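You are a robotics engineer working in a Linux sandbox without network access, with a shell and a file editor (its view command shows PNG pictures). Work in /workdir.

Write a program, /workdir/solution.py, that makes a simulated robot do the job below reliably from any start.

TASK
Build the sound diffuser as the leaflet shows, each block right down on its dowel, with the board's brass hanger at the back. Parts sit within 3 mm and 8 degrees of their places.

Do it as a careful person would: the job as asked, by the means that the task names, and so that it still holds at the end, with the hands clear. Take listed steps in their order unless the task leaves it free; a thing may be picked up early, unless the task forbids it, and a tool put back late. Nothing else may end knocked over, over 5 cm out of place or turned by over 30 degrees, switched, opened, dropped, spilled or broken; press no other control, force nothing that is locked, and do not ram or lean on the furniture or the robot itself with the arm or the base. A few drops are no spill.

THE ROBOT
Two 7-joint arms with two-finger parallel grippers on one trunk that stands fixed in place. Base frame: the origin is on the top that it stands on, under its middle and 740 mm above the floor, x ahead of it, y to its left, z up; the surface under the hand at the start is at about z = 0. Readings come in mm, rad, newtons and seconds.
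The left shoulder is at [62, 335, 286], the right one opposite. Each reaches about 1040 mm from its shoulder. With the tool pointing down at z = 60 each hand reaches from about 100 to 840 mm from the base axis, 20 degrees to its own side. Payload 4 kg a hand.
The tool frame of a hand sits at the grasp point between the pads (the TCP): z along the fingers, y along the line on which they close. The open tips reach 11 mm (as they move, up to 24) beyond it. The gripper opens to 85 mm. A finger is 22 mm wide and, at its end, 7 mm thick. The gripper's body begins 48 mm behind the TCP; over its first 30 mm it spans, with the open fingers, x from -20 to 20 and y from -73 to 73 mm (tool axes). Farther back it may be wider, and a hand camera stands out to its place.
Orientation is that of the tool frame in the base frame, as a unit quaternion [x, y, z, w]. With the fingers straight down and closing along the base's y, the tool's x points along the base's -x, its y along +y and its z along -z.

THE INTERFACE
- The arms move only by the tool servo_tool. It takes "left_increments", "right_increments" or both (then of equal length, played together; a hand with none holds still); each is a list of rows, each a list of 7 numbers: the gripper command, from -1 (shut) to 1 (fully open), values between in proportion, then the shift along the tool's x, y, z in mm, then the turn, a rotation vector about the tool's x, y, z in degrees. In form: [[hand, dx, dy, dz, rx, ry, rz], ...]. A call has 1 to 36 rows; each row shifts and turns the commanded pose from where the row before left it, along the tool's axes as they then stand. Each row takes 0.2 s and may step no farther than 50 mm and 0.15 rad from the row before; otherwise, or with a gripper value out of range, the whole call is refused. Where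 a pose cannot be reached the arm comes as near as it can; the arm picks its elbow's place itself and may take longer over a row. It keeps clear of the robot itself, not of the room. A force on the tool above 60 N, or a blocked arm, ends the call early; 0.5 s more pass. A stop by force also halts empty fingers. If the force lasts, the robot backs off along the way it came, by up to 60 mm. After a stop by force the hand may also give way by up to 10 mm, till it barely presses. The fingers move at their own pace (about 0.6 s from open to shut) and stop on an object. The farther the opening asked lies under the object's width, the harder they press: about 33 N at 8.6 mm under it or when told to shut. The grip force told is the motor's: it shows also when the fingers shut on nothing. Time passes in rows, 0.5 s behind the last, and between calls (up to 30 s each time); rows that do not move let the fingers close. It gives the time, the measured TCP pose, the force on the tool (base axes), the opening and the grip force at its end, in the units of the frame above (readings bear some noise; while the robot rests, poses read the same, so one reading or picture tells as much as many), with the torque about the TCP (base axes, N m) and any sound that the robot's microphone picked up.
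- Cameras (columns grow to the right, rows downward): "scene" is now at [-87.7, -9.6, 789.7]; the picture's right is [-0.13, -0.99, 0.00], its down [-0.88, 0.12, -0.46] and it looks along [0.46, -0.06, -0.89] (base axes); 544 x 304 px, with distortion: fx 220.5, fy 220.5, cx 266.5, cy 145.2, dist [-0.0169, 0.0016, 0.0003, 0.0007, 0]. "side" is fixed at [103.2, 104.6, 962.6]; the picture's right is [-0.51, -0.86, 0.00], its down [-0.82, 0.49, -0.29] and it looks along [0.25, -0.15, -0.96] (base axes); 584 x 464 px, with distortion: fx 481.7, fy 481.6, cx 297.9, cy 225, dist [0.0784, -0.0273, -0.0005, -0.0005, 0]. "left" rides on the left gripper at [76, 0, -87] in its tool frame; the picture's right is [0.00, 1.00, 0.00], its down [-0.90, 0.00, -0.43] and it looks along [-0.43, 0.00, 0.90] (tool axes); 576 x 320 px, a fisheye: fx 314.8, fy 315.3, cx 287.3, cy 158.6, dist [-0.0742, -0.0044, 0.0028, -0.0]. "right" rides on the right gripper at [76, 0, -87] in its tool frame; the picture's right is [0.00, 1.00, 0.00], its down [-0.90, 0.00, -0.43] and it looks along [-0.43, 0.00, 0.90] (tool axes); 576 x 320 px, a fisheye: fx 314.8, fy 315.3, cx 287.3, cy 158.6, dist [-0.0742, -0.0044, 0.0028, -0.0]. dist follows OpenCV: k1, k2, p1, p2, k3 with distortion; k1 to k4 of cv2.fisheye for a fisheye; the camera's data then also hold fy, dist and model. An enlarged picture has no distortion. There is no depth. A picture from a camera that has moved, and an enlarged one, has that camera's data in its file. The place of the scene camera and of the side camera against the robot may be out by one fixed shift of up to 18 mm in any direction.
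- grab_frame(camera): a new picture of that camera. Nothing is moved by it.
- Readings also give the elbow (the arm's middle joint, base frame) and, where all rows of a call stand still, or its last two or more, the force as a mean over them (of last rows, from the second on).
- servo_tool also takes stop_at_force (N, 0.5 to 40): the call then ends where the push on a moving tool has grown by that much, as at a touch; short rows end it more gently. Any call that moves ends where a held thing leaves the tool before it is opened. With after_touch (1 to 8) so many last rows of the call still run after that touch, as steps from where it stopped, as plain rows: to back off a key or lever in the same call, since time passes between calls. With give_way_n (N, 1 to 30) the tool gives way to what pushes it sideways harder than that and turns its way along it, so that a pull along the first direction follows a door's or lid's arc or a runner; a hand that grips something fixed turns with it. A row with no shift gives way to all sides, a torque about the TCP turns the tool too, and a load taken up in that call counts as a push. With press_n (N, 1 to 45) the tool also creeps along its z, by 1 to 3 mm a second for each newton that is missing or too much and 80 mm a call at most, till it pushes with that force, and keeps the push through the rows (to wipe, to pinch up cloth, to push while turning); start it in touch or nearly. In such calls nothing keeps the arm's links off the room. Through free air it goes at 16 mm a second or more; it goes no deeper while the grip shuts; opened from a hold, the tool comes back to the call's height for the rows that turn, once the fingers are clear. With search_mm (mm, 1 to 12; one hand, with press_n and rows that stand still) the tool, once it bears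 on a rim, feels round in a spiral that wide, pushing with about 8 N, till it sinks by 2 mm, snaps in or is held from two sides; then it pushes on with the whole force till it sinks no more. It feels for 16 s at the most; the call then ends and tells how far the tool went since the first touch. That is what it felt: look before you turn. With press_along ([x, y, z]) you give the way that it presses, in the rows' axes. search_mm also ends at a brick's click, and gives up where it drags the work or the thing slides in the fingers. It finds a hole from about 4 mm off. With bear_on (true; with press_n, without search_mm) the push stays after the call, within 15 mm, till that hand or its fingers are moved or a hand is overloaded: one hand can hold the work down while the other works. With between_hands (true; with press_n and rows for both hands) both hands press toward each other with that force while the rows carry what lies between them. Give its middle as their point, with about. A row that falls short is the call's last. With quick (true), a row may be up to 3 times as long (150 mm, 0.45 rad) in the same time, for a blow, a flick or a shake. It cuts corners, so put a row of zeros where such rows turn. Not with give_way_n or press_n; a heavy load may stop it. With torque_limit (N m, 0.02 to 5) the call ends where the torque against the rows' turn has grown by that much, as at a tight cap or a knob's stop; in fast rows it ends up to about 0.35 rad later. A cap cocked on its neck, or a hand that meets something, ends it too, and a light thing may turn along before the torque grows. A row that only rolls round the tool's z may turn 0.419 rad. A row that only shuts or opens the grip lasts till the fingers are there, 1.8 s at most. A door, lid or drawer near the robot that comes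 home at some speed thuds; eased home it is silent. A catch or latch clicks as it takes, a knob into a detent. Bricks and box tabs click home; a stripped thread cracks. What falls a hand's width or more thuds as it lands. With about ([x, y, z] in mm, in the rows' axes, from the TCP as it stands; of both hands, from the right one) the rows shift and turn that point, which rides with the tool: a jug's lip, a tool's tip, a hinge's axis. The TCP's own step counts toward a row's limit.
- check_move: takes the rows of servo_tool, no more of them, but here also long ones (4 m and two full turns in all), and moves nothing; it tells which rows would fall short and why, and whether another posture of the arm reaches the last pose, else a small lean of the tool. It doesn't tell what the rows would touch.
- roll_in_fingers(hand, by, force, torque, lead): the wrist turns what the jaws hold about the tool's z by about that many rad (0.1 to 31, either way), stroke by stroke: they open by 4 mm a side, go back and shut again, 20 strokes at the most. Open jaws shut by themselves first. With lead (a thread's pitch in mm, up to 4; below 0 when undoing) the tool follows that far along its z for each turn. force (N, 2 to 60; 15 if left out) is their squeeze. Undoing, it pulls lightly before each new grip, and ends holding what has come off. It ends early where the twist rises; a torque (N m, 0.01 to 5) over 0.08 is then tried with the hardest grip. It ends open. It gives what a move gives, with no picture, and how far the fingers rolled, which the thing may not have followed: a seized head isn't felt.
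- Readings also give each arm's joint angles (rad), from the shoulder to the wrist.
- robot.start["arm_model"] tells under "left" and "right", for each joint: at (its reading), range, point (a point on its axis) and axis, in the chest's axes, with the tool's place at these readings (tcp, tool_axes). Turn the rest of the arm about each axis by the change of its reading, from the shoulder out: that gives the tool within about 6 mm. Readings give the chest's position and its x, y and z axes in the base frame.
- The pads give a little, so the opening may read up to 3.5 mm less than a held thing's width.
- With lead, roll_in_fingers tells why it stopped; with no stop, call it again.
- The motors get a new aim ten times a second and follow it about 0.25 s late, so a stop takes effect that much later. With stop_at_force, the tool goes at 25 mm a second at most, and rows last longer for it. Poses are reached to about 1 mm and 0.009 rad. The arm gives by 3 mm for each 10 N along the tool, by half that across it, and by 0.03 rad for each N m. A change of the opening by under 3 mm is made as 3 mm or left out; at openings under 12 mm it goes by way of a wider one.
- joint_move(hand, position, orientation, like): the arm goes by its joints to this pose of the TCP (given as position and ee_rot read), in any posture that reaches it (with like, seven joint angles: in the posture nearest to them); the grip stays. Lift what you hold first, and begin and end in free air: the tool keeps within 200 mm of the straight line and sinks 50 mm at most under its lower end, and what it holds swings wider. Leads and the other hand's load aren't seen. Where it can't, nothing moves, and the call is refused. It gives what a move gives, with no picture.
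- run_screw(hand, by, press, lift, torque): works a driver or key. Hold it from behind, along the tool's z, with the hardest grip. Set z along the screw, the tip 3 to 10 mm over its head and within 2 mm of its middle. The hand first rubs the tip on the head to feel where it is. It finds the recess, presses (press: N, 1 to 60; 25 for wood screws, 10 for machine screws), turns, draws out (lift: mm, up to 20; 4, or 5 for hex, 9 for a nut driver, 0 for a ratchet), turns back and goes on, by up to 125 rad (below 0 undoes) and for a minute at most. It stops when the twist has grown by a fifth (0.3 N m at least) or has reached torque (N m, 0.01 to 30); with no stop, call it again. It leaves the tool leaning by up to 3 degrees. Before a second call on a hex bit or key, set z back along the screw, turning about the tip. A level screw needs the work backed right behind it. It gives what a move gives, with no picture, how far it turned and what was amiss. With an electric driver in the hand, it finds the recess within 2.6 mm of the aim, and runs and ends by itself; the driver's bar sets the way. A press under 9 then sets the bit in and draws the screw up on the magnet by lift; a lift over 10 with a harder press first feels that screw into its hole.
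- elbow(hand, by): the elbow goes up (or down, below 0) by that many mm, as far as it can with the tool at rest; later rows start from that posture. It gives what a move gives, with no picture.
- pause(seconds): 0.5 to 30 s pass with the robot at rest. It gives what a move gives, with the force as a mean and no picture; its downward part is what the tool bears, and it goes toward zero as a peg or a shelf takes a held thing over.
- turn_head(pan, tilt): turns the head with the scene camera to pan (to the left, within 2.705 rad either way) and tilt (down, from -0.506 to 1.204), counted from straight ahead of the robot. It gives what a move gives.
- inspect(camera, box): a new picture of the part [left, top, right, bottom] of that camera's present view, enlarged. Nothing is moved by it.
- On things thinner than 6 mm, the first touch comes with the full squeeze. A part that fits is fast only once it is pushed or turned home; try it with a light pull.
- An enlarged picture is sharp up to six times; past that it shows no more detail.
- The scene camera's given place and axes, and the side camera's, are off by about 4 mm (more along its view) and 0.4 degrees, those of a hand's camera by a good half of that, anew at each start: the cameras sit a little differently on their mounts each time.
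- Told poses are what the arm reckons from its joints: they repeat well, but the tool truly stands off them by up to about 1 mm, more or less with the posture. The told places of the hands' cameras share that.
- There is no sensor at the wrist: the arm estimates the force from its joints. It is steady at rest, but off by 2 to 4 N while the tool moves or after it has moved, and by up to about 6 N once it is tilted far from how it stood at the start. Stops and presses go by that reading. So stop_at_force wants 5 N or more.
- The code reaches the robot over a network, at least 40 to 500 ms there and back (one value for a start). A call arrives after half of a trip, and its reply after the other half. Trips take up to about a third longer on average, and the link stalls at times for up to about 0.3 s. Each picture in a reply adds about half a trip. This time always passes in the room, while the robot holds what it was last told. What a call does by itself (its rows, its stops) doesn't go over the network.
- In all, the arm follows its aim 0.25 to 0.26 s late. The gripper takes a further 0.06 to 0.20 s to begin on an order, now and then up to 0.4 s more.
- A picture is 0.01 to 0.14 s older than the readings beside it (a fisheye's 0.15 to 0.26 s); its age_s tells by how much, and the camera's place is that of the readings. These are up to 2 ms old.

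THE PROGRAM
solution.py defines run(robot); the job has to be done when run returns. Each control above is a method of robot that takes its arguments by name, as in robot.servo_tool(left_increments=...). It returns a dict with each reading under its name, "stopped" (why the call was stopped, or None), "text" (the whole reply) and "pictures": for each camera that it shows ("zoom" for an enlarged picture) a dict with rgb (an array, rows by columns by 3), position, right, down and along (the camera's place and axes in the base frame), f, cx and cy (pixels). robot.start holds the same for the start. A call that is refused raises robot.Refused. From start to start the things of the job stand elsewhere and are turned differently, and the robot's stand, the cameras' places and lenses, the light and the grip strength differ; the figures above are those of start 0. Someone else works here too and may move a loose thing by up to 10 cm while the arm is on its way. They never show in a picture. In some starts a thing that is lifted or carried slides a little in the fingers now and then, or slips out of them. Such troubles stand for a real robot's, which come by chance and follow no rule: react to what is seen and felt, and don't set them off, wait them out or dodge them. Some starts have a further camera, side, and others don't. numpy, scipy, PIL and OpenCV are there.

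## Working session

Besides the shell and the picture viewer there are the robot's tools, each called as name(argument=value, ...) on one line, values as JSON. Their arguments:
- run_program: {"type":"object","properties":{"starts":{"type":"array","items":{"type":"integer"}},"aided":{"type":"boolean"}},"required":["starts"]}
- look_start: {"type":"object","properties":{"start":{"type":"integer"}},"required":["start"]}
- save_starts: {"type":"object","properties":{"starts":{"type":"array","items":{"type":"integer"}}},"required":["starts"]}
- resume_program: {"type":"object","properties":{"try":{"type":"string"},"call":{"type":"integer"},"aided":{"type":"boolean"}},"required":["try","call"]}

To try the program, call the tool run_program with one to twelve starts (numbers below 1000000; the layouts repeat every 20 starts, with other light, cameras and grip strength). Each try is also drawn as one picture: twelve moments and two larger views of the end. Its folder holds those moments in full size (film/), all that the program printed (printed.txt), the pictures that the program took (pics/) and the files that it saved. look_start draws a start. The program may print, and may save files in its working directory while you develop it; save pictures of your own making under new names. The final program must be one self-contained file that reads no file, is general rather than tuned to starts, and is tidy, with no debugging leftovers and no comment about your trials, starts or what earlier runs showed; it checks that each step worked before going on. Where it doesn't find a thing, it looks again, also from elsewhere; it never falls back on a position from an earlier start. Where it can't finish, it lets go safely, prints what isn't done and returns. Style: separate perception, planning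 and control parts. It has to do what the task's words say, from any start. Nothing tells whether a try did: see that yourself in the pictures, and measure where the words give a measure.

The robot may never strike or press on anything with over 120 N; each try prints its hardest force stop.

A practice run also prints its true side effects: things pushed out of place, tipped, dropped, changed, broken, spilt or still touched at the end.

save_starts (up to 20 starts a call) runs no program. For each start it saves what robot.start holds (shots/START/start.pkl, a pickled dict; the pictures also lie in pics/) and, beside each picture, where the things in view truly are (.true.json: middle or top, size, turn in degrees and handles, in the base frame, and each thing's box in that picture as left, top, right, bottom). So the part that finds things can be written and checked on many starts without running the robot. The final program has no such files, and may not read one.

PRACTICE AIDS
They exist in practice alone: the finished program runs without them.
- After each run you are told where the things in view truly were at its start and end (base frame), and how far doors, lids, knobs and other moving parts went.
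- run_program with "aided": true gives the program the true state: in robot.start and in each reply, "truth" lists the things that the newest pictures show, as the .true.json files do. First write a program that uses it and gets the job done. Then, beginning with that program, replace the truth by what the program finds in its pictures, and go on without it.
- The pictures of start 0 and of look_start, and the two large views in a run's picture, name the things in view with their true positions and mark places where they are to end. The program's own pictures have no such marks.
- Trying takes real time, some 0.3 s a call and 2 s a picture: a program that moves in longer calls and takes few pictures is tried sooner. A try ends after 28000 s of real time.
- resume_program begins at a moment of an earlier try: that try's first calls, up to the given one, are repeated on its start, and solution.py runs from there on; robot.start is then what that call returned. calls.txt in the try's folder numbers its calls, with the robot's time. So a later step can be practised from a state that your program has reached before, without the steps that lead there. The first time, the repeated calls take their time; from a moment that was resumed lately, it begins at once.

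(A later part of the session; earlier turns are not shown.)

```bash
cd /workdir && cat src/c_planning.py
```

```text
# ======================================================================================
# Planning
# ======================================================================================

GRIP_DEPTH = 19.5           # how far the tips reach down a block: they clear one that is a size shorter
PAD_MIDDLE = 8.0            # from the tip to the middle of the part of the pad that holds
HOVER = 165.0               # a height of the TCP at which the empty hand clears every block
CARRY_GAP = 16.0            # between a load and the tallest thing that it may pass over
WIDE, NARROW = 56.0, 47.0   # openings round a block
BOARD_OPENING = 60.0
BOARD_GRIP_Z = 40.5
BOARD_OUTLINE = np.vstack([board_box(np.eye(4)).surface(12), [HANGER_X + 14, 0, 2]])
TRUNK = Box.between([-110, -40, 0], [45, 40, 330])
MAST = Box.between([-140, -50, 330], [-30, 50, 850])
TABLE = Box.between([-500, -1500, -100], [1500, 1500, 0])

# Costs, on a scale on which an easy transfer has about 1.
EXTRA_TRANSFER = 7.0
UNSEATING = 16.0
AWKWARD = 12.0


@functools.lru_cache(maxsize=None)
def hand_points(opening):
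    return np.vstack([box.surface(6 if box.pose[2, 3] > -20 else 14) for box in hand_boxes(opening)])


def link_points(links):
    """The arm as a string of balls."""
    ends = np.array([[[*start, radius], [*end, radius]] for start, end, radius in links])
    share = np.linspace(0, 1, 8)[:, None]
    balls = (ends[:, :1] * (1 - share) + ends[:, 1:] * share).reshape(-1, 4)
    return balls[:, :3], balls[:, 3]


def distances(points, boxes, radius=0.0, within=30.0):
    """How far points or balls are from each box, up to `within`."""
    found = np.full(len(boxes), within)
    if boxes:
        poses, half = np.array([box.pose for box in boxes]), np.array([box.half for box in boxes])[..., None]
        axes, middles, points = poses[:, :3, :3].transpose(0, 2, 1), poses[:, :3, 3:], points.T.copy()
        low, high = points.min(axis=1, keepdims=True), points.max(axis=1, keepdims=True)
        apart = np.abs(axes @ ((low + high) / 2 - middles)) - np.abs(axes) @ (high - low) / 2 - half
        near = apart.max(axis=(1, 2)) < within + np.max(radius)
        beyond = np.abs(axes[near] @ (points - middles[near])) - half[near]
        signed = np.sqrt((np.maximum(beyond, 0) ** 2).sum(axis=1)) + np.minimum(beyond.max(axis=1), 0)
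        found[near] = (signed - radius).min(axis=1, initial=within)
    return found


def nearest(points, boxes, radius=0.0, within=30.0):
    return distances(points, boxes, radius, within).min(initial=within)


def tightness(room, ample):
    """The cost of having so little room, where `ample` is as good as more."""
    return 2 * max(ample / room - 1, 0) if room > ample / 4 else np.inf


def grasp_pose(kind, lean, least_depth=7.0):
    """The tool in a block's frame, holding its upper end and leaning about the line of closing."""
    sunk = max(GRIP_DEPTH - PAD_MIDDLE * np.cos(lean) - 11 * abs(np.sin(lean)), least_depth)
    return (tool_down(0, 0, HEIGHT[kind] / 2 - sunk, 0) @ turn("y", lean)
            @ shift(z=PAD_MIDDLE - fingertip(WIDTH)))


def all_round_grasps(kind):
    """Grasps at either end and in the middle, for a block that may lie anyhow."""
    grasps = []
    for lean in np.radians(np.arange(-90, 91, 15)):
        grasp = shift(-9 * np.sin(lean)) @ grasp_pose(kind, lean, least_depth=10.0)
        grasps.append(grasp)
        if HEIGHT[kind] > 2 * WIDTH and abs(lean) > 1.0:
            grasps.append(raised(grasp, 15 - HEIGHT[kind] / 2))
    return grasps + [END_OVER_END @ grasp for grasp in grasps]


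def righting_grasps(kind):
    """Grasps that fit a block both as it lies and as it stands."""
    return [grasp for grasp in all_round_grasps(kind) if 0.5 < tilt(grasp) < 1.1]


def backed_off(tool):
    """Where the fingers are just clear of what they grasp: as straight above as the pads allow."""
    closing = tool[:3, 1]
    return shift(*35 * unit(np.array([0, 0, 1]) - closing[2] * closing)) @ tool


def tilt(tool):
    return np.arccos(np.clip(-tool[2, 2], -1, 1))


@dataclass
class Transfer:
    """One arm takes a block and sets it down."""
    cost: float
    side: str
    block: Block
    grasp: np.ndarray           # the tool in the block's frame
    opening: float
    obstacles: list             # blocks that have to go before the hand fits there
    cell: tuple = None          # None for a place on the table
    goal: np.ndarray = None     # the block at the end; in the board's frame if it goes to a cell

    def likeness(self, other):
        same_block = np.abs(self.block.xy - other.block.xy).max() < 12
        same_cell = self.cell is not None and self.cell == other.cell
        same_way = self.side == other.side and gap(*(t.block.pose @ t.grasp for t in (self, other)))[1] < 0.3
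        return (1 + same_way) * (same_block + 0.5 * same_cell)


def cheapest(transfers):
    return min(transfers, key=lambda transfer: transfer.cost, default=None)


def first_easy(transfers):
    """The first transfer that is not awkward, else the least awkward one; None stands for no way."""
    awkward = []
    for transfer in filter(None, transfers):
        if transfer.cost < AWKWARD:
            return transfer
        awkward.append(transfer)
    return cheapest(awkward)


class Reach:
    """Where the arms can go, and how much room they have there."""

    def __init__(self, site, arms):
        self.site, self.arms = site, arms
        self.kinematics = {side: arm.kinematics for side, arm in arms.items()}
        self._parked = {}

    def polar(self, side, radius, azimuth, z, roll):
        """The tool pointing down, placed as seen from the arm's shoulder."""
        x, y = self.kinematics[side].shoulder[:2] + radius * np.array([np.cos(azimuth), np.sin(azimuth)])
        return tool_down(x, y, z, azimuth + roll)

    def bearing(self, side, xy):
        x, y = xy - self.kinematics[side].shoulder[:2]
        return np.hypot(x, y), np.arctan2(y, x)

    def roll(self, side, tool):
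        return np.clip(wrap(yaw_of(tool) - self.bearing(side, tool[:2, 3])[1]), -2.9, 2.9)

    def parking(self, side, roll=0.0):
        """High up and as far out to the arm's own side as the wall allows."""
        radius, outward = 320.0, 0.25 if side == "left" else 0.1
        if side == "right" and self.site.mapped:
            room = self.site.right_end() + 150 - self.kinematics[side].shoulder[1]
            outward = np.arcsin(np.clip(room / radius, -0.85, 0.1))
        return self.polar(side, radius, outward, 420.0, roll)

    def parked_links(self, side):
        key, kinematics = (side, self.site.right_end()), self.kinematics[side]
        if key not in self._parked:
            self._parked[key] = link_points(kinematics.links(kinematics.posture(self.parking(side))))
        return self._parked[key]

    def fixed_solids(self):
        walls = [] if self.site.wall is None else [self.beyond(self.site.wall)]
        return [TABLE, TRUNK, MAST] + walls

    @staticmethod
    def beyond(y):
        return Box.between([-500, y - 500, -100], [1500, y, 1500])

    def surroundings(self):
        """The space round the parts' patch, which other things and the leaning leaflet may fill."""
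        if not self.site.mapped:
            return []
        back, left = self.site.high + 15
        return [Box.between([back, -1500, 0], [1500, 1500, 80]),
                Box.between([0, -1500, 0], [500, 1500, 700]).moved(shift(back, 0, 80) @ turn("y", 0.5)),
                Box.between([120, left, 0], [1500, 1500, 125]), self.beyond(self.site.right_end())]

    def clearances(self, side, joints, points, solids):
        """The room that an arm has from known things, and from those that may be there."""
        kinematics = self.kinematics[side]
        links = kinematics.links(joints)
        hand = apply(kinematics.forward(joints)[2], points)
        (arm, radii), (foot, foot_radii) = link_points(links[2:]), link_points(links[:2])
        other, other_radii = self.parked_links(OTHER[side])
        from_other = min((cdist(arm, other) - radii[:, None] - other_radii).min(),
                         (cdist(hand[::5], other) - other_radii).min())
        from_foot = (cdist(hand[::5], foot) - foot_radii).min()
        solids, surroundings = solids + self.fixed_solids(), self.surroundings()
        return (min(nearest(hand, solids), nearest(arm, solids, radii) - 5, from_other - 45, from_foot - 10),
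                min(nearest(hand, surroundings), nearest(arm[8:], surroundings, radii[8:]), from_other - 65))

    def pose_cost(self, side, tool, opening, solids, ample):
        """How awkward it is to come down to a pose, where `ample` room is as good as more."""
        points = hand_points(opening)
        if tilt(tool) > 1.1 or (points @ tool[2, :3]).min() + tool[2, 3] < ample / 4:
            return np.inf
        postures = []
        for stage in (tool, backed_off(tool), raised(tool, self.carry_height())):
            postures.append(self.kinematics[side].posture(stage, margin=0.08))
            if postures[-1] is None or abs(postures[-1][5]) < 0.2:
                return np.inf
        known, doubtful = self.clearances(side, postures[0], points, solids)
        if known < ample / 4 or doubtful < -40:
            return np.inf
        overhead = self.clearances(side, postures[2], points[::3], [])[0]
        return (tightness(known, ample) + tightness(overhead, 25.0) / 2 + 3 * tilt(tool)
                + 0.1 * max(12 - doubtful, 0) + (min(doubtful, 0) / 10) ** 2)

    def taken_up(self, side, tool, opening):
        """The hand at a pose and on its last stretch there, with the forearm, as balls."""
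        kinematics, points = self.kinematics[side], hand_points(opening)
        arm, radii = link_points(kinematics.links(kinematics.posture(tool))[3:])
        hand = np.vstack([apply(tool, points), apply(backed_off(tool), points[points[:, 2] > -35][::2])])
        return np.vstack([hand, arm]), np.r_[np.zeros(len(hand)), radii + 5]

    def carry_height(self):
        """How high the underside of a load travels."""
        tops = ([BOARD_TOP + HEIGHT[kind] for kind in self.site.seated.values()]
                + [block.top for block in self.site.loose if block.pose[2, 3] > 54])
        return max(tops + list(HEIGHT.values())) + CARRY_GAP

    def hover_height(self):
        """A height of the TCP at which the empty hand clears every block."""
        return max(HOVER, self.carry_height() + 26)

    def aloft(self, tool, load=None):
        """The tool's pose, raised till the hand and its load clear every block."""
        if load is None:
            tool = above(tool, self.hover_height())
        points = np.vstack([hand_points(WIDTH)] + ([load.box.corners()] if load else []))
        return raised(tool, max(self.carry_height() - apply(tool, points)[:, 2].min(), 0))

    def detours(self, side, start, goal):
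        """Yields lists of poses by way of which an arm might go, the plainest first."""
        (r0, a0), (r1, a1) = (self.bearing(side, pose[:2, 3]) for pose in (start, goal))
        r0, r1 = np.clip([r0, r1], 290, 660)
        rolls = [self.roll(side, pose) for pose in (start, goal)]
        inward = -0.4 if side == "left" else 0.5
        yield []
        for rise in (20, 70, 150):
            z = max(start[2, 3], goal[2, 3]) + rise
            yield [self.polar(side, (r0 + r1) / 2, (a0 + a1) / 2, z, np.mean(rolls))]
            yield [self.polar(side, r1, a1, z, rolls[0])]
            yield [self.polar(side, r0, a0, z, rolls[1])]
            yield [raised(start, rise), raised(goal, rise)]
            in_the_open = [self.polar(side, 380, inward, max(z, 300), roll) for roll in rolls]
            yield in_the_open
            yield [raised(start, rise), *in_the_open, raised(goal, rise)]

    def route(self, side, goal):
        """Poses to swing through on the way to the goal, which is the last of them; or None."""
        arm, kinematics = self.arms[side], self.kinematics[side]
        if kinematics.posture(goal) is None:
            return None
        points = np.vstack([hand_points(round(arm.opening))[::2]] + ([arm.load.box.surface(15)] if arm.load else []))
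        solids = self.site.solids() if self.site.board is not None else []

        def room(posture):
            return np.minimum(self.clearances(side, posture, points, solids), 12.0)

        needed = np.minimum(room(arm.joints), room(kinematics.posture(goal))) - 3
        best, best_lack = None, 8.0
        for detour in self.detours(side, kinematics.forward(arm.joints)[2], goal):
            postures = [arm.joints] + [kinematics.posture(pose) for pose in detour + [goal]]
            if any(posture is None for posture in postures):
                continue
            path = np.vstack([np.linspace(a, b, 3 + int(np.abs(a - b) @ [14, 14, 8, 10, 6, 8, 3]))
                              for a, b in zip(postures, postures[1:])])
            lack = np.maximum(needed - np.min([room(posture) for posture in path], axis=0), 0) @ [1, 0.2]
            if lack < best_lack - 1:
                best, best_lack = detour + [goal], lack
            if best_lack <= 1:
                break
        return best

    def is_free(self, side, tool):
        posture = self.kinematics[side].posture(tool, margin=0.08)
        return posture is not None and min(self.clearances(side, posture, hand_points(85), self.site.solids())) > 12

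    def viewpoint(self, side, xy, z, roll):
        """A pose as near to above xy as the arm gets with room to spare; or None."""
        radius, azimuth = self.bearing(side, xy)
        tool = self.polar(side, np.clip(radius, 300, 660), azimuth, z, roll)
        return tool if self.is_free(side, tool) else None

    def aimed_at(self, side, point, azimuth, elevation):
        """A pose from which a hand's camera sees a point from that direction; or None."""
        toward = (turn("z", azimuth) @ turn("y", -elevation))[:3, 0]
        tool = tool_down(0, 0, 0, azimuth) @ turn("y", elevation - QUARTER + CAMERA_SLANT)
        tool[:3, 3] = point - tool[:3, :3] @ CAMERA_PLACE
        distance = (self.hover_height() + 15 - tool[2, 3]) / toward[2]
        tool = shift(*distance * toward) @ tool
        return tool if self.is_free(side, tool) else None

    def viewpoints_of_ends(self, block):
        """For each end of a block that a hand's camera can get a good look at, the arm and its pose."""
        solids = self.site.solids(but=block)
        sides = sorted(self.arms, key=lambda side: self.arms[side].parked)
        for normal in (block.pose[:3, 2], -block.pose[:3, 2]):
            end = block.pose[:3, 3] + normal * HEIGHT[block.kind] / 2
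            for aside, elevation, side in itertools.product((0, 0.4, -0.4, 0.7, -0.7), (0.75, 1.0, 0.5, 1.2), sides):
                tool = self.aimed_at(side, end, np.arctan2(normal[1], normal[0]) + aside, elevation)
                eye = end if tool is None else apply(tool, CAMERA_PLACE)
                if unit(eye - end) @ normal > 0.5 and nearest(np.linspace(end, eye, 60), solids) > 9:
                    yield side, tool
                    break

    def viewpoints_round(self, xy):
        """An arm, and poses from which its camera sees a place from different sides."""
        options = []
        for side, arm in self.arms.items():
            radius, azimuth = self.bearing(side, xy)
            rolls = np.array([2.3, 0.8, -0.8, -2.3]) * np.copysign(1, self.roll(side, arm.pose))
            inward, poses = unit(self.site.board[:2, 3] - [100, 0] - xy), []
            for roll in rolls:
                aside = 35 * np.array([np.cos(azimuth + roll), np.sin(azimuth + roll)])
                tries = (self.viewpoint(side, xy + aside + by * inward, self.hover_height() + 45, roll)
                         for by in (0, 35, 70, 105))
                poses += itertools.islice((pose for pose in tries if pose is not None), 1)
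            options.append((len(poses) - abs(radius - 450) / 150 - 0.3 * arm.parked, side, poses))
        return max(options, key=lambda option: option[0])[1:]

    def search_viewpoint(self, visited):
        """The arm and pose from which its camera sees the most of what is least well seen; or None."""
        site = self.site
        weights = site.unseen[::3, ::3].flatten()
        spots = np.c_[Ground.XY[::3, ::3].reshape(-1, 2), np.full(len(weights), 10.0)]
        weights *= Box.between([80, site.right_end(), 0], [*site.high + 30, 20]).distance(spots) < 0
        for solid in (site.loose_solids() if site.tumbled else site.solids()) + [TRUNK]:
            weights *= solid.distance(spots) > 20
        options = []
        for side, radius, azimuth, roll in itertools.product(
                self.arms, (300, 430), np.arange(-1.5, 1.6, 0.3), (0.0, -1.4, 1.4)):
            tool = self.polar(side, radius, azimuth, 250.0, roll)
            middle = apply(tool, [-30, 0, 240])
            if all(np.linalg.norm(middle - other) > 70 for other in visited):
                options.append((weights @ (np.linalg.norm(spots - middle, axis=1) < 170), side, tool, middle))
        for _, side, tool, middle in sorted(options, key=lambda option: -option[0]):
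            if self.is_free(side, tool):
                visited.append(middle)
                return side, tool
        return None


class Planner:
    """Chooses what to move next, by which grasp and where to."""

    def __init__(self, site, reach):
        self.site, self.reach = site, reach
        self.failed = []            # transfers that did not work

    def next_transfer(self):
        """Blocks that rest on other things come first, then the kind that is due."""
        site = self.site
        propped = sorted((block for block in site.loose if not block.flat), key=lambda block: -block.pose[2, 3])
        due = sorted(site.blocks(site.next_kind()), key=lambda block: -block.pose[2, 2])
        standing = [block for block in due if block.standing]
        urgent = itertools.chain(*map(self.ways_on, propped))
        regular = itertools.chain(map(self.to_board, [standing] if standing else []), *map(self.ways_on, due))
        return first_easy(map(self.first_step, urgent)) or first_easy(map(self.first_step, regular))

    def ways_on(self, block):
        """Yields transfers that take a block nearer to its place, the longest stride first."""
        if block.kind == self.site.next_kind():
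            yield block.pose[2, 2] > 0.7 and self.to_board([block])
            yield self.to_handy_place(block, lying=False)
        if not block.standing:
            yield self.to_table(block, lying=False)
            yield self.to_handy_place(block, lying=True)
        if not block.flat or block.pose[2, 2] < -0.5:
            yield self.to_table(block, lying=True)

    def first_step(self, transfer, waiting=()):
        """The transfer itself, or one that takes an obstacle out of its way; or None."""
        if not transfer or not transfer.obstacles:
            return transfer
        waiting += (transfer,)
        moving = [other.block.pose for other in waiting]
        for block in transfer.obstacles if len(waiting) < 3 else []:
            if not any(np.allclose(block.pose, pose) for pose in moving):
                for lying in [False] if block.pose[2, 2] > 0.9 else [False, True]:
                    step = self.first_step(self.to_table(block, lying, waiting), waiting)
                    if step:
                        return replace(step, cost=max(step.cost, transfer.cost))
        return None

    def takes(self, side, block, grasp):
        """Yields the first half of each transfer that an arm can begin with this grasp."""
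        site, reach = self.site, self.reach
        others, ample = site.all_blocks(but=block), 12.0 if block.standing else 6.0
        for turned in QUARTER_TURNS:
            tool, best = block.pose @ turned @ grasp, None
            for opening, cost in ((NARROW, 1.5), (WIDE, 0.0)):
                cost += reach.pose_cost(side, tool, opening, [board_box(site.board)] + site.dowels(block.xy), ample)
                if cost == np.inf:
                    break
                points, radii = reach.taken_up(side, tool, opening)
                gaps = distances(points, [other.box for other in others], radii, ample)
                hits = [other for other, room in zip(others, gaps) if room <= ample / 4]
                cost += tightness(gaps[gaps > ample / 4].min(initial=ample), ample)
                cost += sum(UNSEATING if other.cell else EXTRA_TRANSFER for other in hits)
                if best is None or cost < best.cost:
                    best = Transfer(cost, side, block, turned @ grasp, opening, sorted(hits, key=lambda b: -b.top))
            if best:
                yield best

    def puts(self, side, goals, grasp, solids):
        """Yields the cost, cell and tool's pose, in the goal's frame, for each way to a (cell, pose)."""
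        site = self.site
        for (cell, goal), turned in itertools.product(goals, QUARTER_TURNS):
            tool = site.frame_of(cell) @ goal @ turned @ grasp
            cost = self.reach.pose_cost(side, tool, NARROW, solids, 5.0 if cell else 10.0)
            if cost < np.inf:
                blind = max(board_box(site.board, 600).distance(apply(tool, [75, 0, 0])), 0) if cell else 0
                yield cost + blind / 30, cell, goal @ turned @ grasp, self.reach.kinematics[side].posture(tool)

    def transfers(self, blocks, goals, grasps):
        """Every feasible way to take one of the blocks to one of the goals."""
        solids = self.site.solids(but=blocks[0] if len(blocks) == 1 else None) + self.site.dowels()
        options = []
        for (side, arm), grasp in itertools.product(self.reach.arms.items(), grasps):
            if not any(tilt(goal @ turned @ grasp) < 1.1 for _, goal in goals[:1] for turned in QUARTER_TURNS):
                continue
            takes = [take for block in blocks for take in self.takes(side, block, grasp)]
            puts = list(self.puts(side, goals, grasp, solids)) if takes else []
            for take in takes:
                start = arm.kinematics.posture(take.block.pose @ take.grasp)
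                for cost, cell, tool, end in puts:
                    travel = np.abs(start - arm.joints).max() + np.abs(end - start).max()
                    option = replace(take, cell=cell, goal=tool @ inverse(take.grasp))
                    option.cost += cost + 0.3 * travel + 2 * arm.parked
                    option.cost += 3 * sum(option.likeness(old) for old in self.failed)
                    options.append(option)
        return options

    def to_board(self, blocks):
        """The transfer to begin with, such that the other blocks, all of a kind, still find their cells."""
        site, kind = self.site, blocks[0].kind
        others = site.loose_solids(but=blocks[0] if len(blocks) == 1 else None)
        shaft = Box.between([-WIDTH / 2, -WIDTH / 2, BOARD_TOP], [WIDTH / 2, WIDTH / 2, 200]).surface(10)
        cells = [cell for cell in site.open_cells(kind)
                 if nearest(apply(site.board @ shift(*cell_xy(cell)), shaft), others) > 0]
        goals = [(cell, seat(cell, kind)) for cell in cells]
        costs, best, chosen = np.full((len(blocks), len(cells)), 1e3), {}, []
        for lean in np.radians([0, 10, 20, 30, 40]):
            for option in self.transfers(blocks, goals, [grasp_pose(kind, a) for a in {lean, -lean}]):
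                pair = blocks.index(option.block), cells.index(option.cell)
                if option.cost < costs[pair]:
                    costs[pair], best[pair] = option.cost, option
            chosen = [best[pair] for pair in zip(*linear_sum_assignment(costs)) if pair in best]
            if chosen and len(chosen) == min(costs.shape) and cheapest(chosen).cost < 6 + 3 * lean:
                break
        return cheapest([option for option in chosen if not option.obstacles and option.cost < AWKWARD] or chosen)

    def table_goals(self, block, lying, waiting=()):
        """Poses for a block at a few roomy places on the table, out of the way of waiting transfers."""
        site = self.site
        spots = Ground.XY[::4, ::4].reshape(-1, 2)
        spots = spots[((spots > [130, site.low[1] + 30]) & (spots < site.high - 50)).all(axis=1)]
        points = np.c_[spots, np.full(len(spots), 10.0)]
        feet = [Box(shift(*arm.shoulder[:2]), np.full(3, 60.0)) for arm in self.reach.kinematics.values()]
        room = np.min([solid.distance(points) for solid in site.solids(but=block) + feet + [TRUNK]], axis=0)
        for other in waiting:
            for pose in (other.block.pose, site.frame_of(other.cell) @ other.goal):
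                balls, radii = self.reach.taken_up(other.side, pose @ other.grasp, other.opening)
                low = balls[:, 2] - radii < HEIGHT[block.kind] + 12
                room = np.minimum(room, (cdist(spots, balls[low, :2]) - radii[low]).min(axis=1, initial=FAR))
        merit = np.minimum(room, 80) - 0.05 * np.linalg.norm(spots - block.xy, axis=1)
        merit[room < 12 + np.hypot(WIDTH, HEIGHT[block.kind] if lying else WIDTH) / 2] = -FAR
        rest = shift(z=WIDTH / 2) @ turn("y", QUARTER) if lying else shift(z=HEIGHT[block.kind] / 2)
        goals = []
        for _ in range(7):
            if merit.max() > -FAR:
                spot = spots[merit.argmax()]
                merit[np.linalg.norm(spots - spot, axis=1) < 70] = -FAR
                goals += [(None, planar(*spot, k * np.pi / 4) @ rest) for k in range(8 if lying else 2)]
        return goals

    def to_table(self, block, lying, waiting=()):
        options = self.transfers([block], self.table_goals(block, lying, waiting), all_round_grasps(block.kind))
        return cheapest([option for option in options if not any(t.block in option.obstacles for t in waiting)])

    def to_handy_place(self, block, lying):
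        """Sets a block down where the next transfer, which stands it up or seats it, is easy."""
        kind, by_goal = block.kind, {}
        for option in self.transfers([block], self.table_goals(block, lying), all_round_grasps(kind)):
            goal = option.goal
            key = np.round(np.r_[goal[:3, 3], 9 * goal[:3, 2], 9 * np.abs(goal[0, :3]).sum()])
            by_goal.setdefault(tuple(key), []).append(option)
        firsts = {Block(kind, first.goal): first for first in map(cheapest, by_goal.values())}
        if not firsts:
            return None
        site = copy.copy(self.site)
        site.loose = [other for other in site.loose if other is not block]
        if lying:
            goals, grasps = self.table_goals(block, lying=False), righting_grasps(kind)
        else:
            goals = [(cell, seat(cell, kind)) for cell in site.open_cells(kind)]
            grasps = [grasp_pose(kind, lean) for lean in np.radians([0, -20, 20])]
        seconds = Planner(site, self.reach).transfers(list(firsts), goals, grasps)
        best = min(seconds, key=lambda second: second.cost + firsts[second.block].cost, default=None)
        return best and replace(firsts[best.block], cost=np.hypot(firsts[best.block].cost, best.cost))

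    def unloading(self, arm):
        """A few poses, at different places, in which the block in an arm's fingers can be set down."""
        block, places = Block(arm.load.kind, arm.pose @ arm.load.pose), {}
        for lying in (False, True):
            puts = self.puts(arm.side, self.table_goals(block, lying), inverse(arm.load.pose), self.site.solids())
            for _, _, tool, _ in sorted(puts, key=lambda put: put[0]):
                goal = tool @ arm.load.pose
                places.setdefault(tuple(np.round(goal[:2, 3])), goal)
        return list(places.values())[:3]

    def board_place(self):
        """A pose for the board with the hanger at the back, near its present one and clear of the blocks."""
        site = self.site
        solids = site.loose_solids() + self.reach.surroundings()

        def merit(offset):
            room = nearest(BOARD_OUTLINE + np.r_[site.board[:2, 3] + offset, 0], solids, within=18.0)
            return room - 0.12 * np.linalg.norm(offset)

        offset = max(itertools.product(np.arange(-48, 49, 6.0), repeat=2), key=merit)
        return shift(*site.board[:2, 3] + offset)

    def can_slew_board(self, goal):
        """Whether the board gets to the goal without being lifted over anything."""
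        site = self.site
        way = np.linspace(*(np.r_[pose[:2, 3], yaw_of(pose)] for pose in (site.board, goal)), 20)
        return nearest(np.vstack([apply(planar(*place), BOARD_OUTLINE) for place in way]), site.loose_solids()) > 4

    def board_turn(self, goal):
        """The arm, its grasp on the two middle dowels, and the board's poses in the air; or None."""
        site, reach = self.site, self.reach
        if self.can_slew_board(goal):
            stations = [raised(site.board, 4), raised(goal, 4)]
        else:
            rise, sweep = reach.carry_height() + 6, np.hypot(*BOARD_SIZE[:2]) / 2
            spot = min(goal[0, 3], site.high[0] + 20 - sweep), goal[1, 3]
            stations = [raised(site.board, rise), planar(*spot, yaw_of(site.board), rise),
                        planar(*spot, 0, rise), raised(goal, rise)]
        options = []
        for side, heading in itertools.product(reach.kinematics, (QUARTER, -QUARTER)):
            grasp = tool_down(0, 0, BOARD_GRIP_Z, heading)
            cost = sum(reach.pose_cost(side, pose @ grasp, BOARD_OPENING, site.loose_solids(), 12.0)
                       for pose in (site.board, goal))
            postures = [reach.kinematics[side].posture(pose @ grasp, margin=0.1) for pose in stations]
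            if cost < np.inf and all(posture is not None for posture in postures):
                options.append((cost + np.abs(np.diff(postures, axis=0)).max(axis=1).sum(), side, grasp))
        return (*min(options, key=lambda option: option[0])[1:], stations) if options else None
```

```bash
cd /workdir && cat src/d_control.py && cat dev.py drop.py short.py
```

```text
# ======================================================================================
# Control
# ======================================================================================

TOUCH = 8.0                 # N
HAND_WINDOW = [110, 0, 466, 320]


class Setback(Exception):
    """A step did not work; it is worth looking again and trying anew."""


class Body:
    """The robot with its latest readings and its cameras."""

    def __init__(self, robot):
        self.robot = robot
        self.readings = robot.start
        self.arms = {side: Arm(self, side) for side in OTHER}
        self.calibration = Calibration()
        self.head = None

    def call(self, control, **arguments):
        try:
            self.readings = getattr(self.robot, control)(**arguments)
        except self.robot.Refused as refusal:
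            raise Setback(f"{control} was refused: {refusal}") from refusal
        return self.readings["stopped"]

    def face_table(self):
        self.call("turn_head", pan=0.0, tilt=1.05)
        self.call("pause", seconds=0.5)
        self.head = self.robot.grab_frame(camera="scene")["pictures"]["scene"]

    def look(self, camera, window=HAND_WINDOW):
        picture = self.robot.inspect(camera=camera, box=[int(v) for v in window])["pictures"]["zoom"]
        boxes = [Box.between([-45, -28, 0], [35, 28, 320])]
        for arm in self.arms.values():
            boxes += [box.moved(arm.pose) for box in hand_boxes(arm.opening)
                      if arm.side != camera or box.pose[0, 3] < 30]
            boxes += [Box.along(start, end, 0.75 * radius, 0.75 * radius)
                      for start, end, radius in arm.kinematics.links(arm.joints)]
        return View(picture, camera, self.calibration.mounts[camera], boxes)

    def look_from_head(self, points):
        """An enlarged picture that holds all these points."""
        head = self.head
        local = (np.array(points) - head["position"]) @ np.c_[head["right"], head["down"], head["along"]]
        uv = head["f"] * local[:, :2] / local[:, 2:] + [head["cx"], head["cy"]]
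        uv = np.clip(uv, 0, head["rgb"].shape[1::-1])
        return self.look("scene", [*uv.min(axis=0), *uv.max(axis=0)])


class Arm:
    def __init__(self, body, side):
        self.body, self.side = body, side
        self.kinematics = Kinematics(body.readings["arm_model"][side], body.readings["chest position"])
        self.aim = self.pose[:3, :3]        # the commanded axes, along which rows count
        self.grip = 1.0
        self.parked = False
        self.load = None                    # the block in the fingers, in the tool's frame

    def reading(self, name):
        return np.array(self.body.readings[f"{self.side}_{name}"], float)

    @property
    def pose(self):
        return make_pose(self.reading("position"), Rotation.from_quat(self.reading("ee_rot")).as_matrix())

    @property
    def joints(self):
        return self.reading("joint angles")

    @property
    def opening(self):
        return float(self.reading("opening"))

    def holds(self, width):
        return self.grip < -0.99 and width - 4 < self.opening < width + 2.5

    def play(self, steps, **options):
        rows = [[self.grip, *map(float, step)] for step in steps]
        return self.body.call("servo_tool", **{f"{self.side}_increments": rows}, **options)

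    def open(self, width):
        if abs(self.grip - (width / 42.5 - 1)) > 0.01:
            self.grip = float(width / 42.5 - 1)
            self.play(np.zeros((2, 6)))

    def shut(self):
        self.open(0.0)

    def swing(self, pose):
        """Goes to a pose by the joints, with the elbow up."""
        posture = self.kinematics.posture(pose, margin=0.0)
        if posture is None:
            raise Setback("a pose is out of reach")
        order = dict(hand=self.side, position=pose[:3, 3].tolist(), like=posture.tolist(),
                     orientation=Rotation.from_matrix(pose[:3, :3]).as_quat().tolist())
        try:
            stopped = self.body.call("joint_move", **order)
        except Setback:
            count = 1 + min(int(np.abs(posture - self.joints).max() / 0.25), 11)
            for part in np.array_split(np.linspace(self.joints, posture, 2 * count + 1)[1:], 2):
                self.slide(*(self.kinematics.forward(joints)[2] for joints in part))
            return
        self.aim = (self.pose if stopped else pose)[:3, :3]
        self.check_arrival(pose, stopped)

    def slide(self, *poses, pace=25.0):
        """Goes through poses in straight lines, `pace` mm a row."""
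        self.check_arrival(poses[-1], self._follow(poses, pace))

    def feel(self, *poses, pace=25.0, force=TOUCH):
        """Goes through poses in straight lines until the tool meets something."""
        self._follow(poses, pace, stop_at_force=float(force + 3 * tilt(self.pose)))

    def _follow(self, poses, pace, **options):
        start, aim, steps = self.pose, self.aim, []
        offset = start[:3, :3].T @ aim
        for a, b in zip((start,) + poses, poses):
            distance, angle = gap(a, b)
            count = min(int(max(distance / pace, angle / 0.1)) + 1, 36 // len(poses))
            spin = Rotation.from_matrix(aim.T @ b[:3, :3] @ offset).as_rotvec() / count
            for _ in range(count):
                steps.append(np.r_[aim.T @ (b[:3, 3] - a[:3, 3]) / count, np.degrees(spin)])
                aim = aim @ Rotation.from_rotvec(spin).as_matrix()
        stopped = self.play(steps, **options)
        self.aim = aim if gap(self.pose, poses[-1])[1] < 0.03 else self.pose[:3, :3]
        return stopped

    def check_arrival(self, pose, stopped):
        if gap(self.pose, pose)[0] > 10:
            raise Setback(f"the {self.side} arm did not arrive ({stopped or 'it fell short'})")




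# ---------------- development hooks
import time as _time, traceback as _tb, pickle as _pk, os as _os
np.set_printoptions(precision=1, suppress=True, linewidth=200)
_S = {'n': 0, 'pic': 0, 't0': _time.time()}
def _log(*a):
    with open('log.txt', 'a') as f: print(*a, file=f)
def _p6(T): return np.r_[T[:3, 3], np.degrees(Rotation.from_matrix(T[:3, :3]).as_rotvec())]
def _hook(cls, name, after):
    old = getattr(cls, name) if cls else globals()[name]
    def new(*a, **k):
        r = old(*a, **k)
        try: after(r, *a, **k)
        except Exception: _log(_tb.format_exc())
        return r
    setattr(cls, name, new) if cls else globals().__setitem__(name, new)
def _call(r, self, control, **k):
    _S['n'] += 1; R = self.readings
    side = k.get('hand') or ('left' if 'left_increments' in k else 'right')
    _log('  #%d %.0fs %s %s' % (_S['n'], R['time_s'], control[:5], side[0]), np.array(R[side + '_position']), 'F', np.array(R[side + '_ft_force']), 'w', R[side + '_opening'],
         *[x for x in ('stop_at_force', 'search_mm') if x in k], *(['JOINTS', np.round(R[side + '_joint angles'], 2).tolist(), np.round(k['like'], 2).tolist(), _S.get(side)] if 'like' in k and np.abs(np.subtract(R[side + '_joint angles'], k['like'])).max() > .15 else []), (r or '')[:110], *[l for l in R['text'].split('\n') if 'sound' in l or 'heard' in l or 'first touch' in l])
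    _S[side] = np.round(R[side + '_joint angles'], 2).tolist()
_hook(Body, 'call', _call)
_ocall = Body.call
def _call2(self, control, **k):
    try: return _ocall(self, control, **k)
    except Setback:
        if 'like' in k: _log('   REFUSED', k['hand'], np.round(self.arms[k['hand']].joints, 2).tolist(), np.round(k['like'], 2).tolist(), np.round(self.arms[OTHER[k['hand']]].joints, 2).tolist())
        raise
Body.call = _call2
def _look(v, self, camera, window=None):
    _S['n'] += 1; _S['pic'] += 1; site = _S['job'].site
    _log('  #%d look %s pic %d' % (_S['n'], camera, _S['pic']))
    _pk.dump(dict(png=cv2.imencode('.png', v.rgb.astype(np.uint8))[1], camera=camera, f=v.f, centre=v.centre, told=v.told, pose=v.pose,
                  robot=[(b.pose, b.half) for b in v.robot_boxes], board=site.board, seated=dict(site.seated), plan=site.plan, wall=site.wall, low=site.low, high=site.high,
                  loose=[(b.kind, b.pose, b.match, b.grain) for b in site.loose], tools={s: a.pose for s, a in self.arms.items()}, truth=_S.get('truth')), open('view%03d.pkl' % _S['pic'], 'wb'))
_hook(Body, 'look', _look)
_hook(Body, 'face_table', lambda *a: _S.__setitem__('n', _S['n'] + 1))
_hook(Planner, 'next_transfer', lambda t, *a, **k: _log('NEXT', t and (t.block.kind, t.side, t.block.pose[:3, 3], np.round(t.block.pose[:3, 2] * 10), t.cell or t.goal[:3, 3], 'cost %.1f lean %.0f' % (t.cost, np.degrees(tilt(t.block.pose @ t.grasp))), t.opening)))
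_hook(None, 'ends_vote', lambda r, views, b, s: (len(views) > 1 or r < .5 or not b.standing) and _log('    ENDS %.2f' % r, len(views), np.round(b.pose[:3, 2] * 10)))
_hook(Reach, 'route', lambda r, *a: r and len(r) > 1 and _log('    route', len(r)))
_hook(Site, 'scrutinise', lambda r, self, views, xy: _log('    SCRUT', xy, len(views), 'lack', [self.lacking(k) for k in KINDS], 'seated', len(self.seated), *[(b.kind, b.pose[:3, 3], np.round(b.pose[:3, 2] * 100), '%.2f' % b.match) for b in self.loose if not b.standing]))
_hook(Site, 'check_seat', lambda r, self, views, cell: r or _log('    UNSEAT', cell))
_hook(Job, 'push_home', lambda r, self, arm, home: _log('    push', r, _p6(arm.pose @ inverse(home))[3:], (arm.pose - home)[:3, 3]))
_hook(None, 'held_pose', lambda h, view, block, tool, *a: _log('    held m%.2f' % h.match, _p6(make_pose(block.pose[:3, 3], tool[:3, :3]) @ np.eye(4) * 0 + inverse(make_pose(block.pose[:3, 3], tool[:3, :3])) @ h.pose @ inverse(block.pose) @ make_pose(block.pose[:3, 3], tool[:3, :3]))))
_hook(None, 'fit_board', lambda r, *a, **k: _S.setdefault('bm', []).append('%.2f' % r[1]))
_hook(Site, 'refit_board', lambda r, self, *a: _log('    board', r, *_S.pop('bm')[-6:], _p6(self.board)[[0, 1, 5]]))
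_hook(Site, 'take_in', lambda r, self, view, *a, **k: _log('    loose', [len(self.blocks(k)) for k in KINDS], 'lack', [self.lacking(k) for k in KINDS], 'wall', self.wall, 'weak', [(b.kind, b.xy, round(b.match, 2)) for b in self.loose if b.match < .5]))
_oinit = Setback.__init__
def _sinit(self, *a): _log('!!!', type(self).__name__, *a); Exception.__init__(self, *a)
Setback.__init__ = _sinit
_hook(Job, '__init__', lambda r, self, robot: _S.__setitem__('job', self))
_run = run
def run(robot):
    import builtins
    globals()['print'] = lambda *a, **k: builtins.print(*a, **k) if k else (a[0][:3] in ('Not', 'Loo') or _log('PRINT', *a), 'diffuser' in a[0] or 'CRASH' in a[0]) [1] and builtins.print(*a)
    ins = robot.inspect
    class R:
        def __getattr__(self, n): return getattr(robot, n)
        def inspect(self, **k):
            r = ins(**k); _S['truth'] = r.get('truth'); return r
    try: _run(R())
    except Exception: _log(_tb.format_exc()); print('CRASH', _tb.format_exc()[-300:])
    _log('END real %.0f cpu %.0f' % (_time.time() - _S['t0'], _time.process_time()))
_rng = np.random.default_rng(int(_time.time() * 1000) % 100000 + _os.getpid())
_when = {k: _rng.integers(0, 5) for k in KINDS}
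_oins = Job.insert
def _ins(self, arm, cell, goal):
    k = arm.load.kind; _when[k] -= 1
    if _when[k] != -1: return _oins(self, arm, cell, goal)
    over = self.reach.aloft(self.site.board @ goal @ inverse(arm.load.pose), arm.load); f = _rng.uniform(.1, 1)
    self.mover.go(arm.side, arm.kinematics.forward(arm.kinematics.posture(arm.pose, 0) * (1 - f) + f * arm.kinematics.posture(over))[2])
    _log('DROP', k, f); arm.open(47); arm.shut(); self.check_load(arm)
Job.insert = _ins
MOST_STEPS = 55; MOST_SETBACKS = 5
MOST_STEPS = 30; MOST_SETBACKS = 4
```

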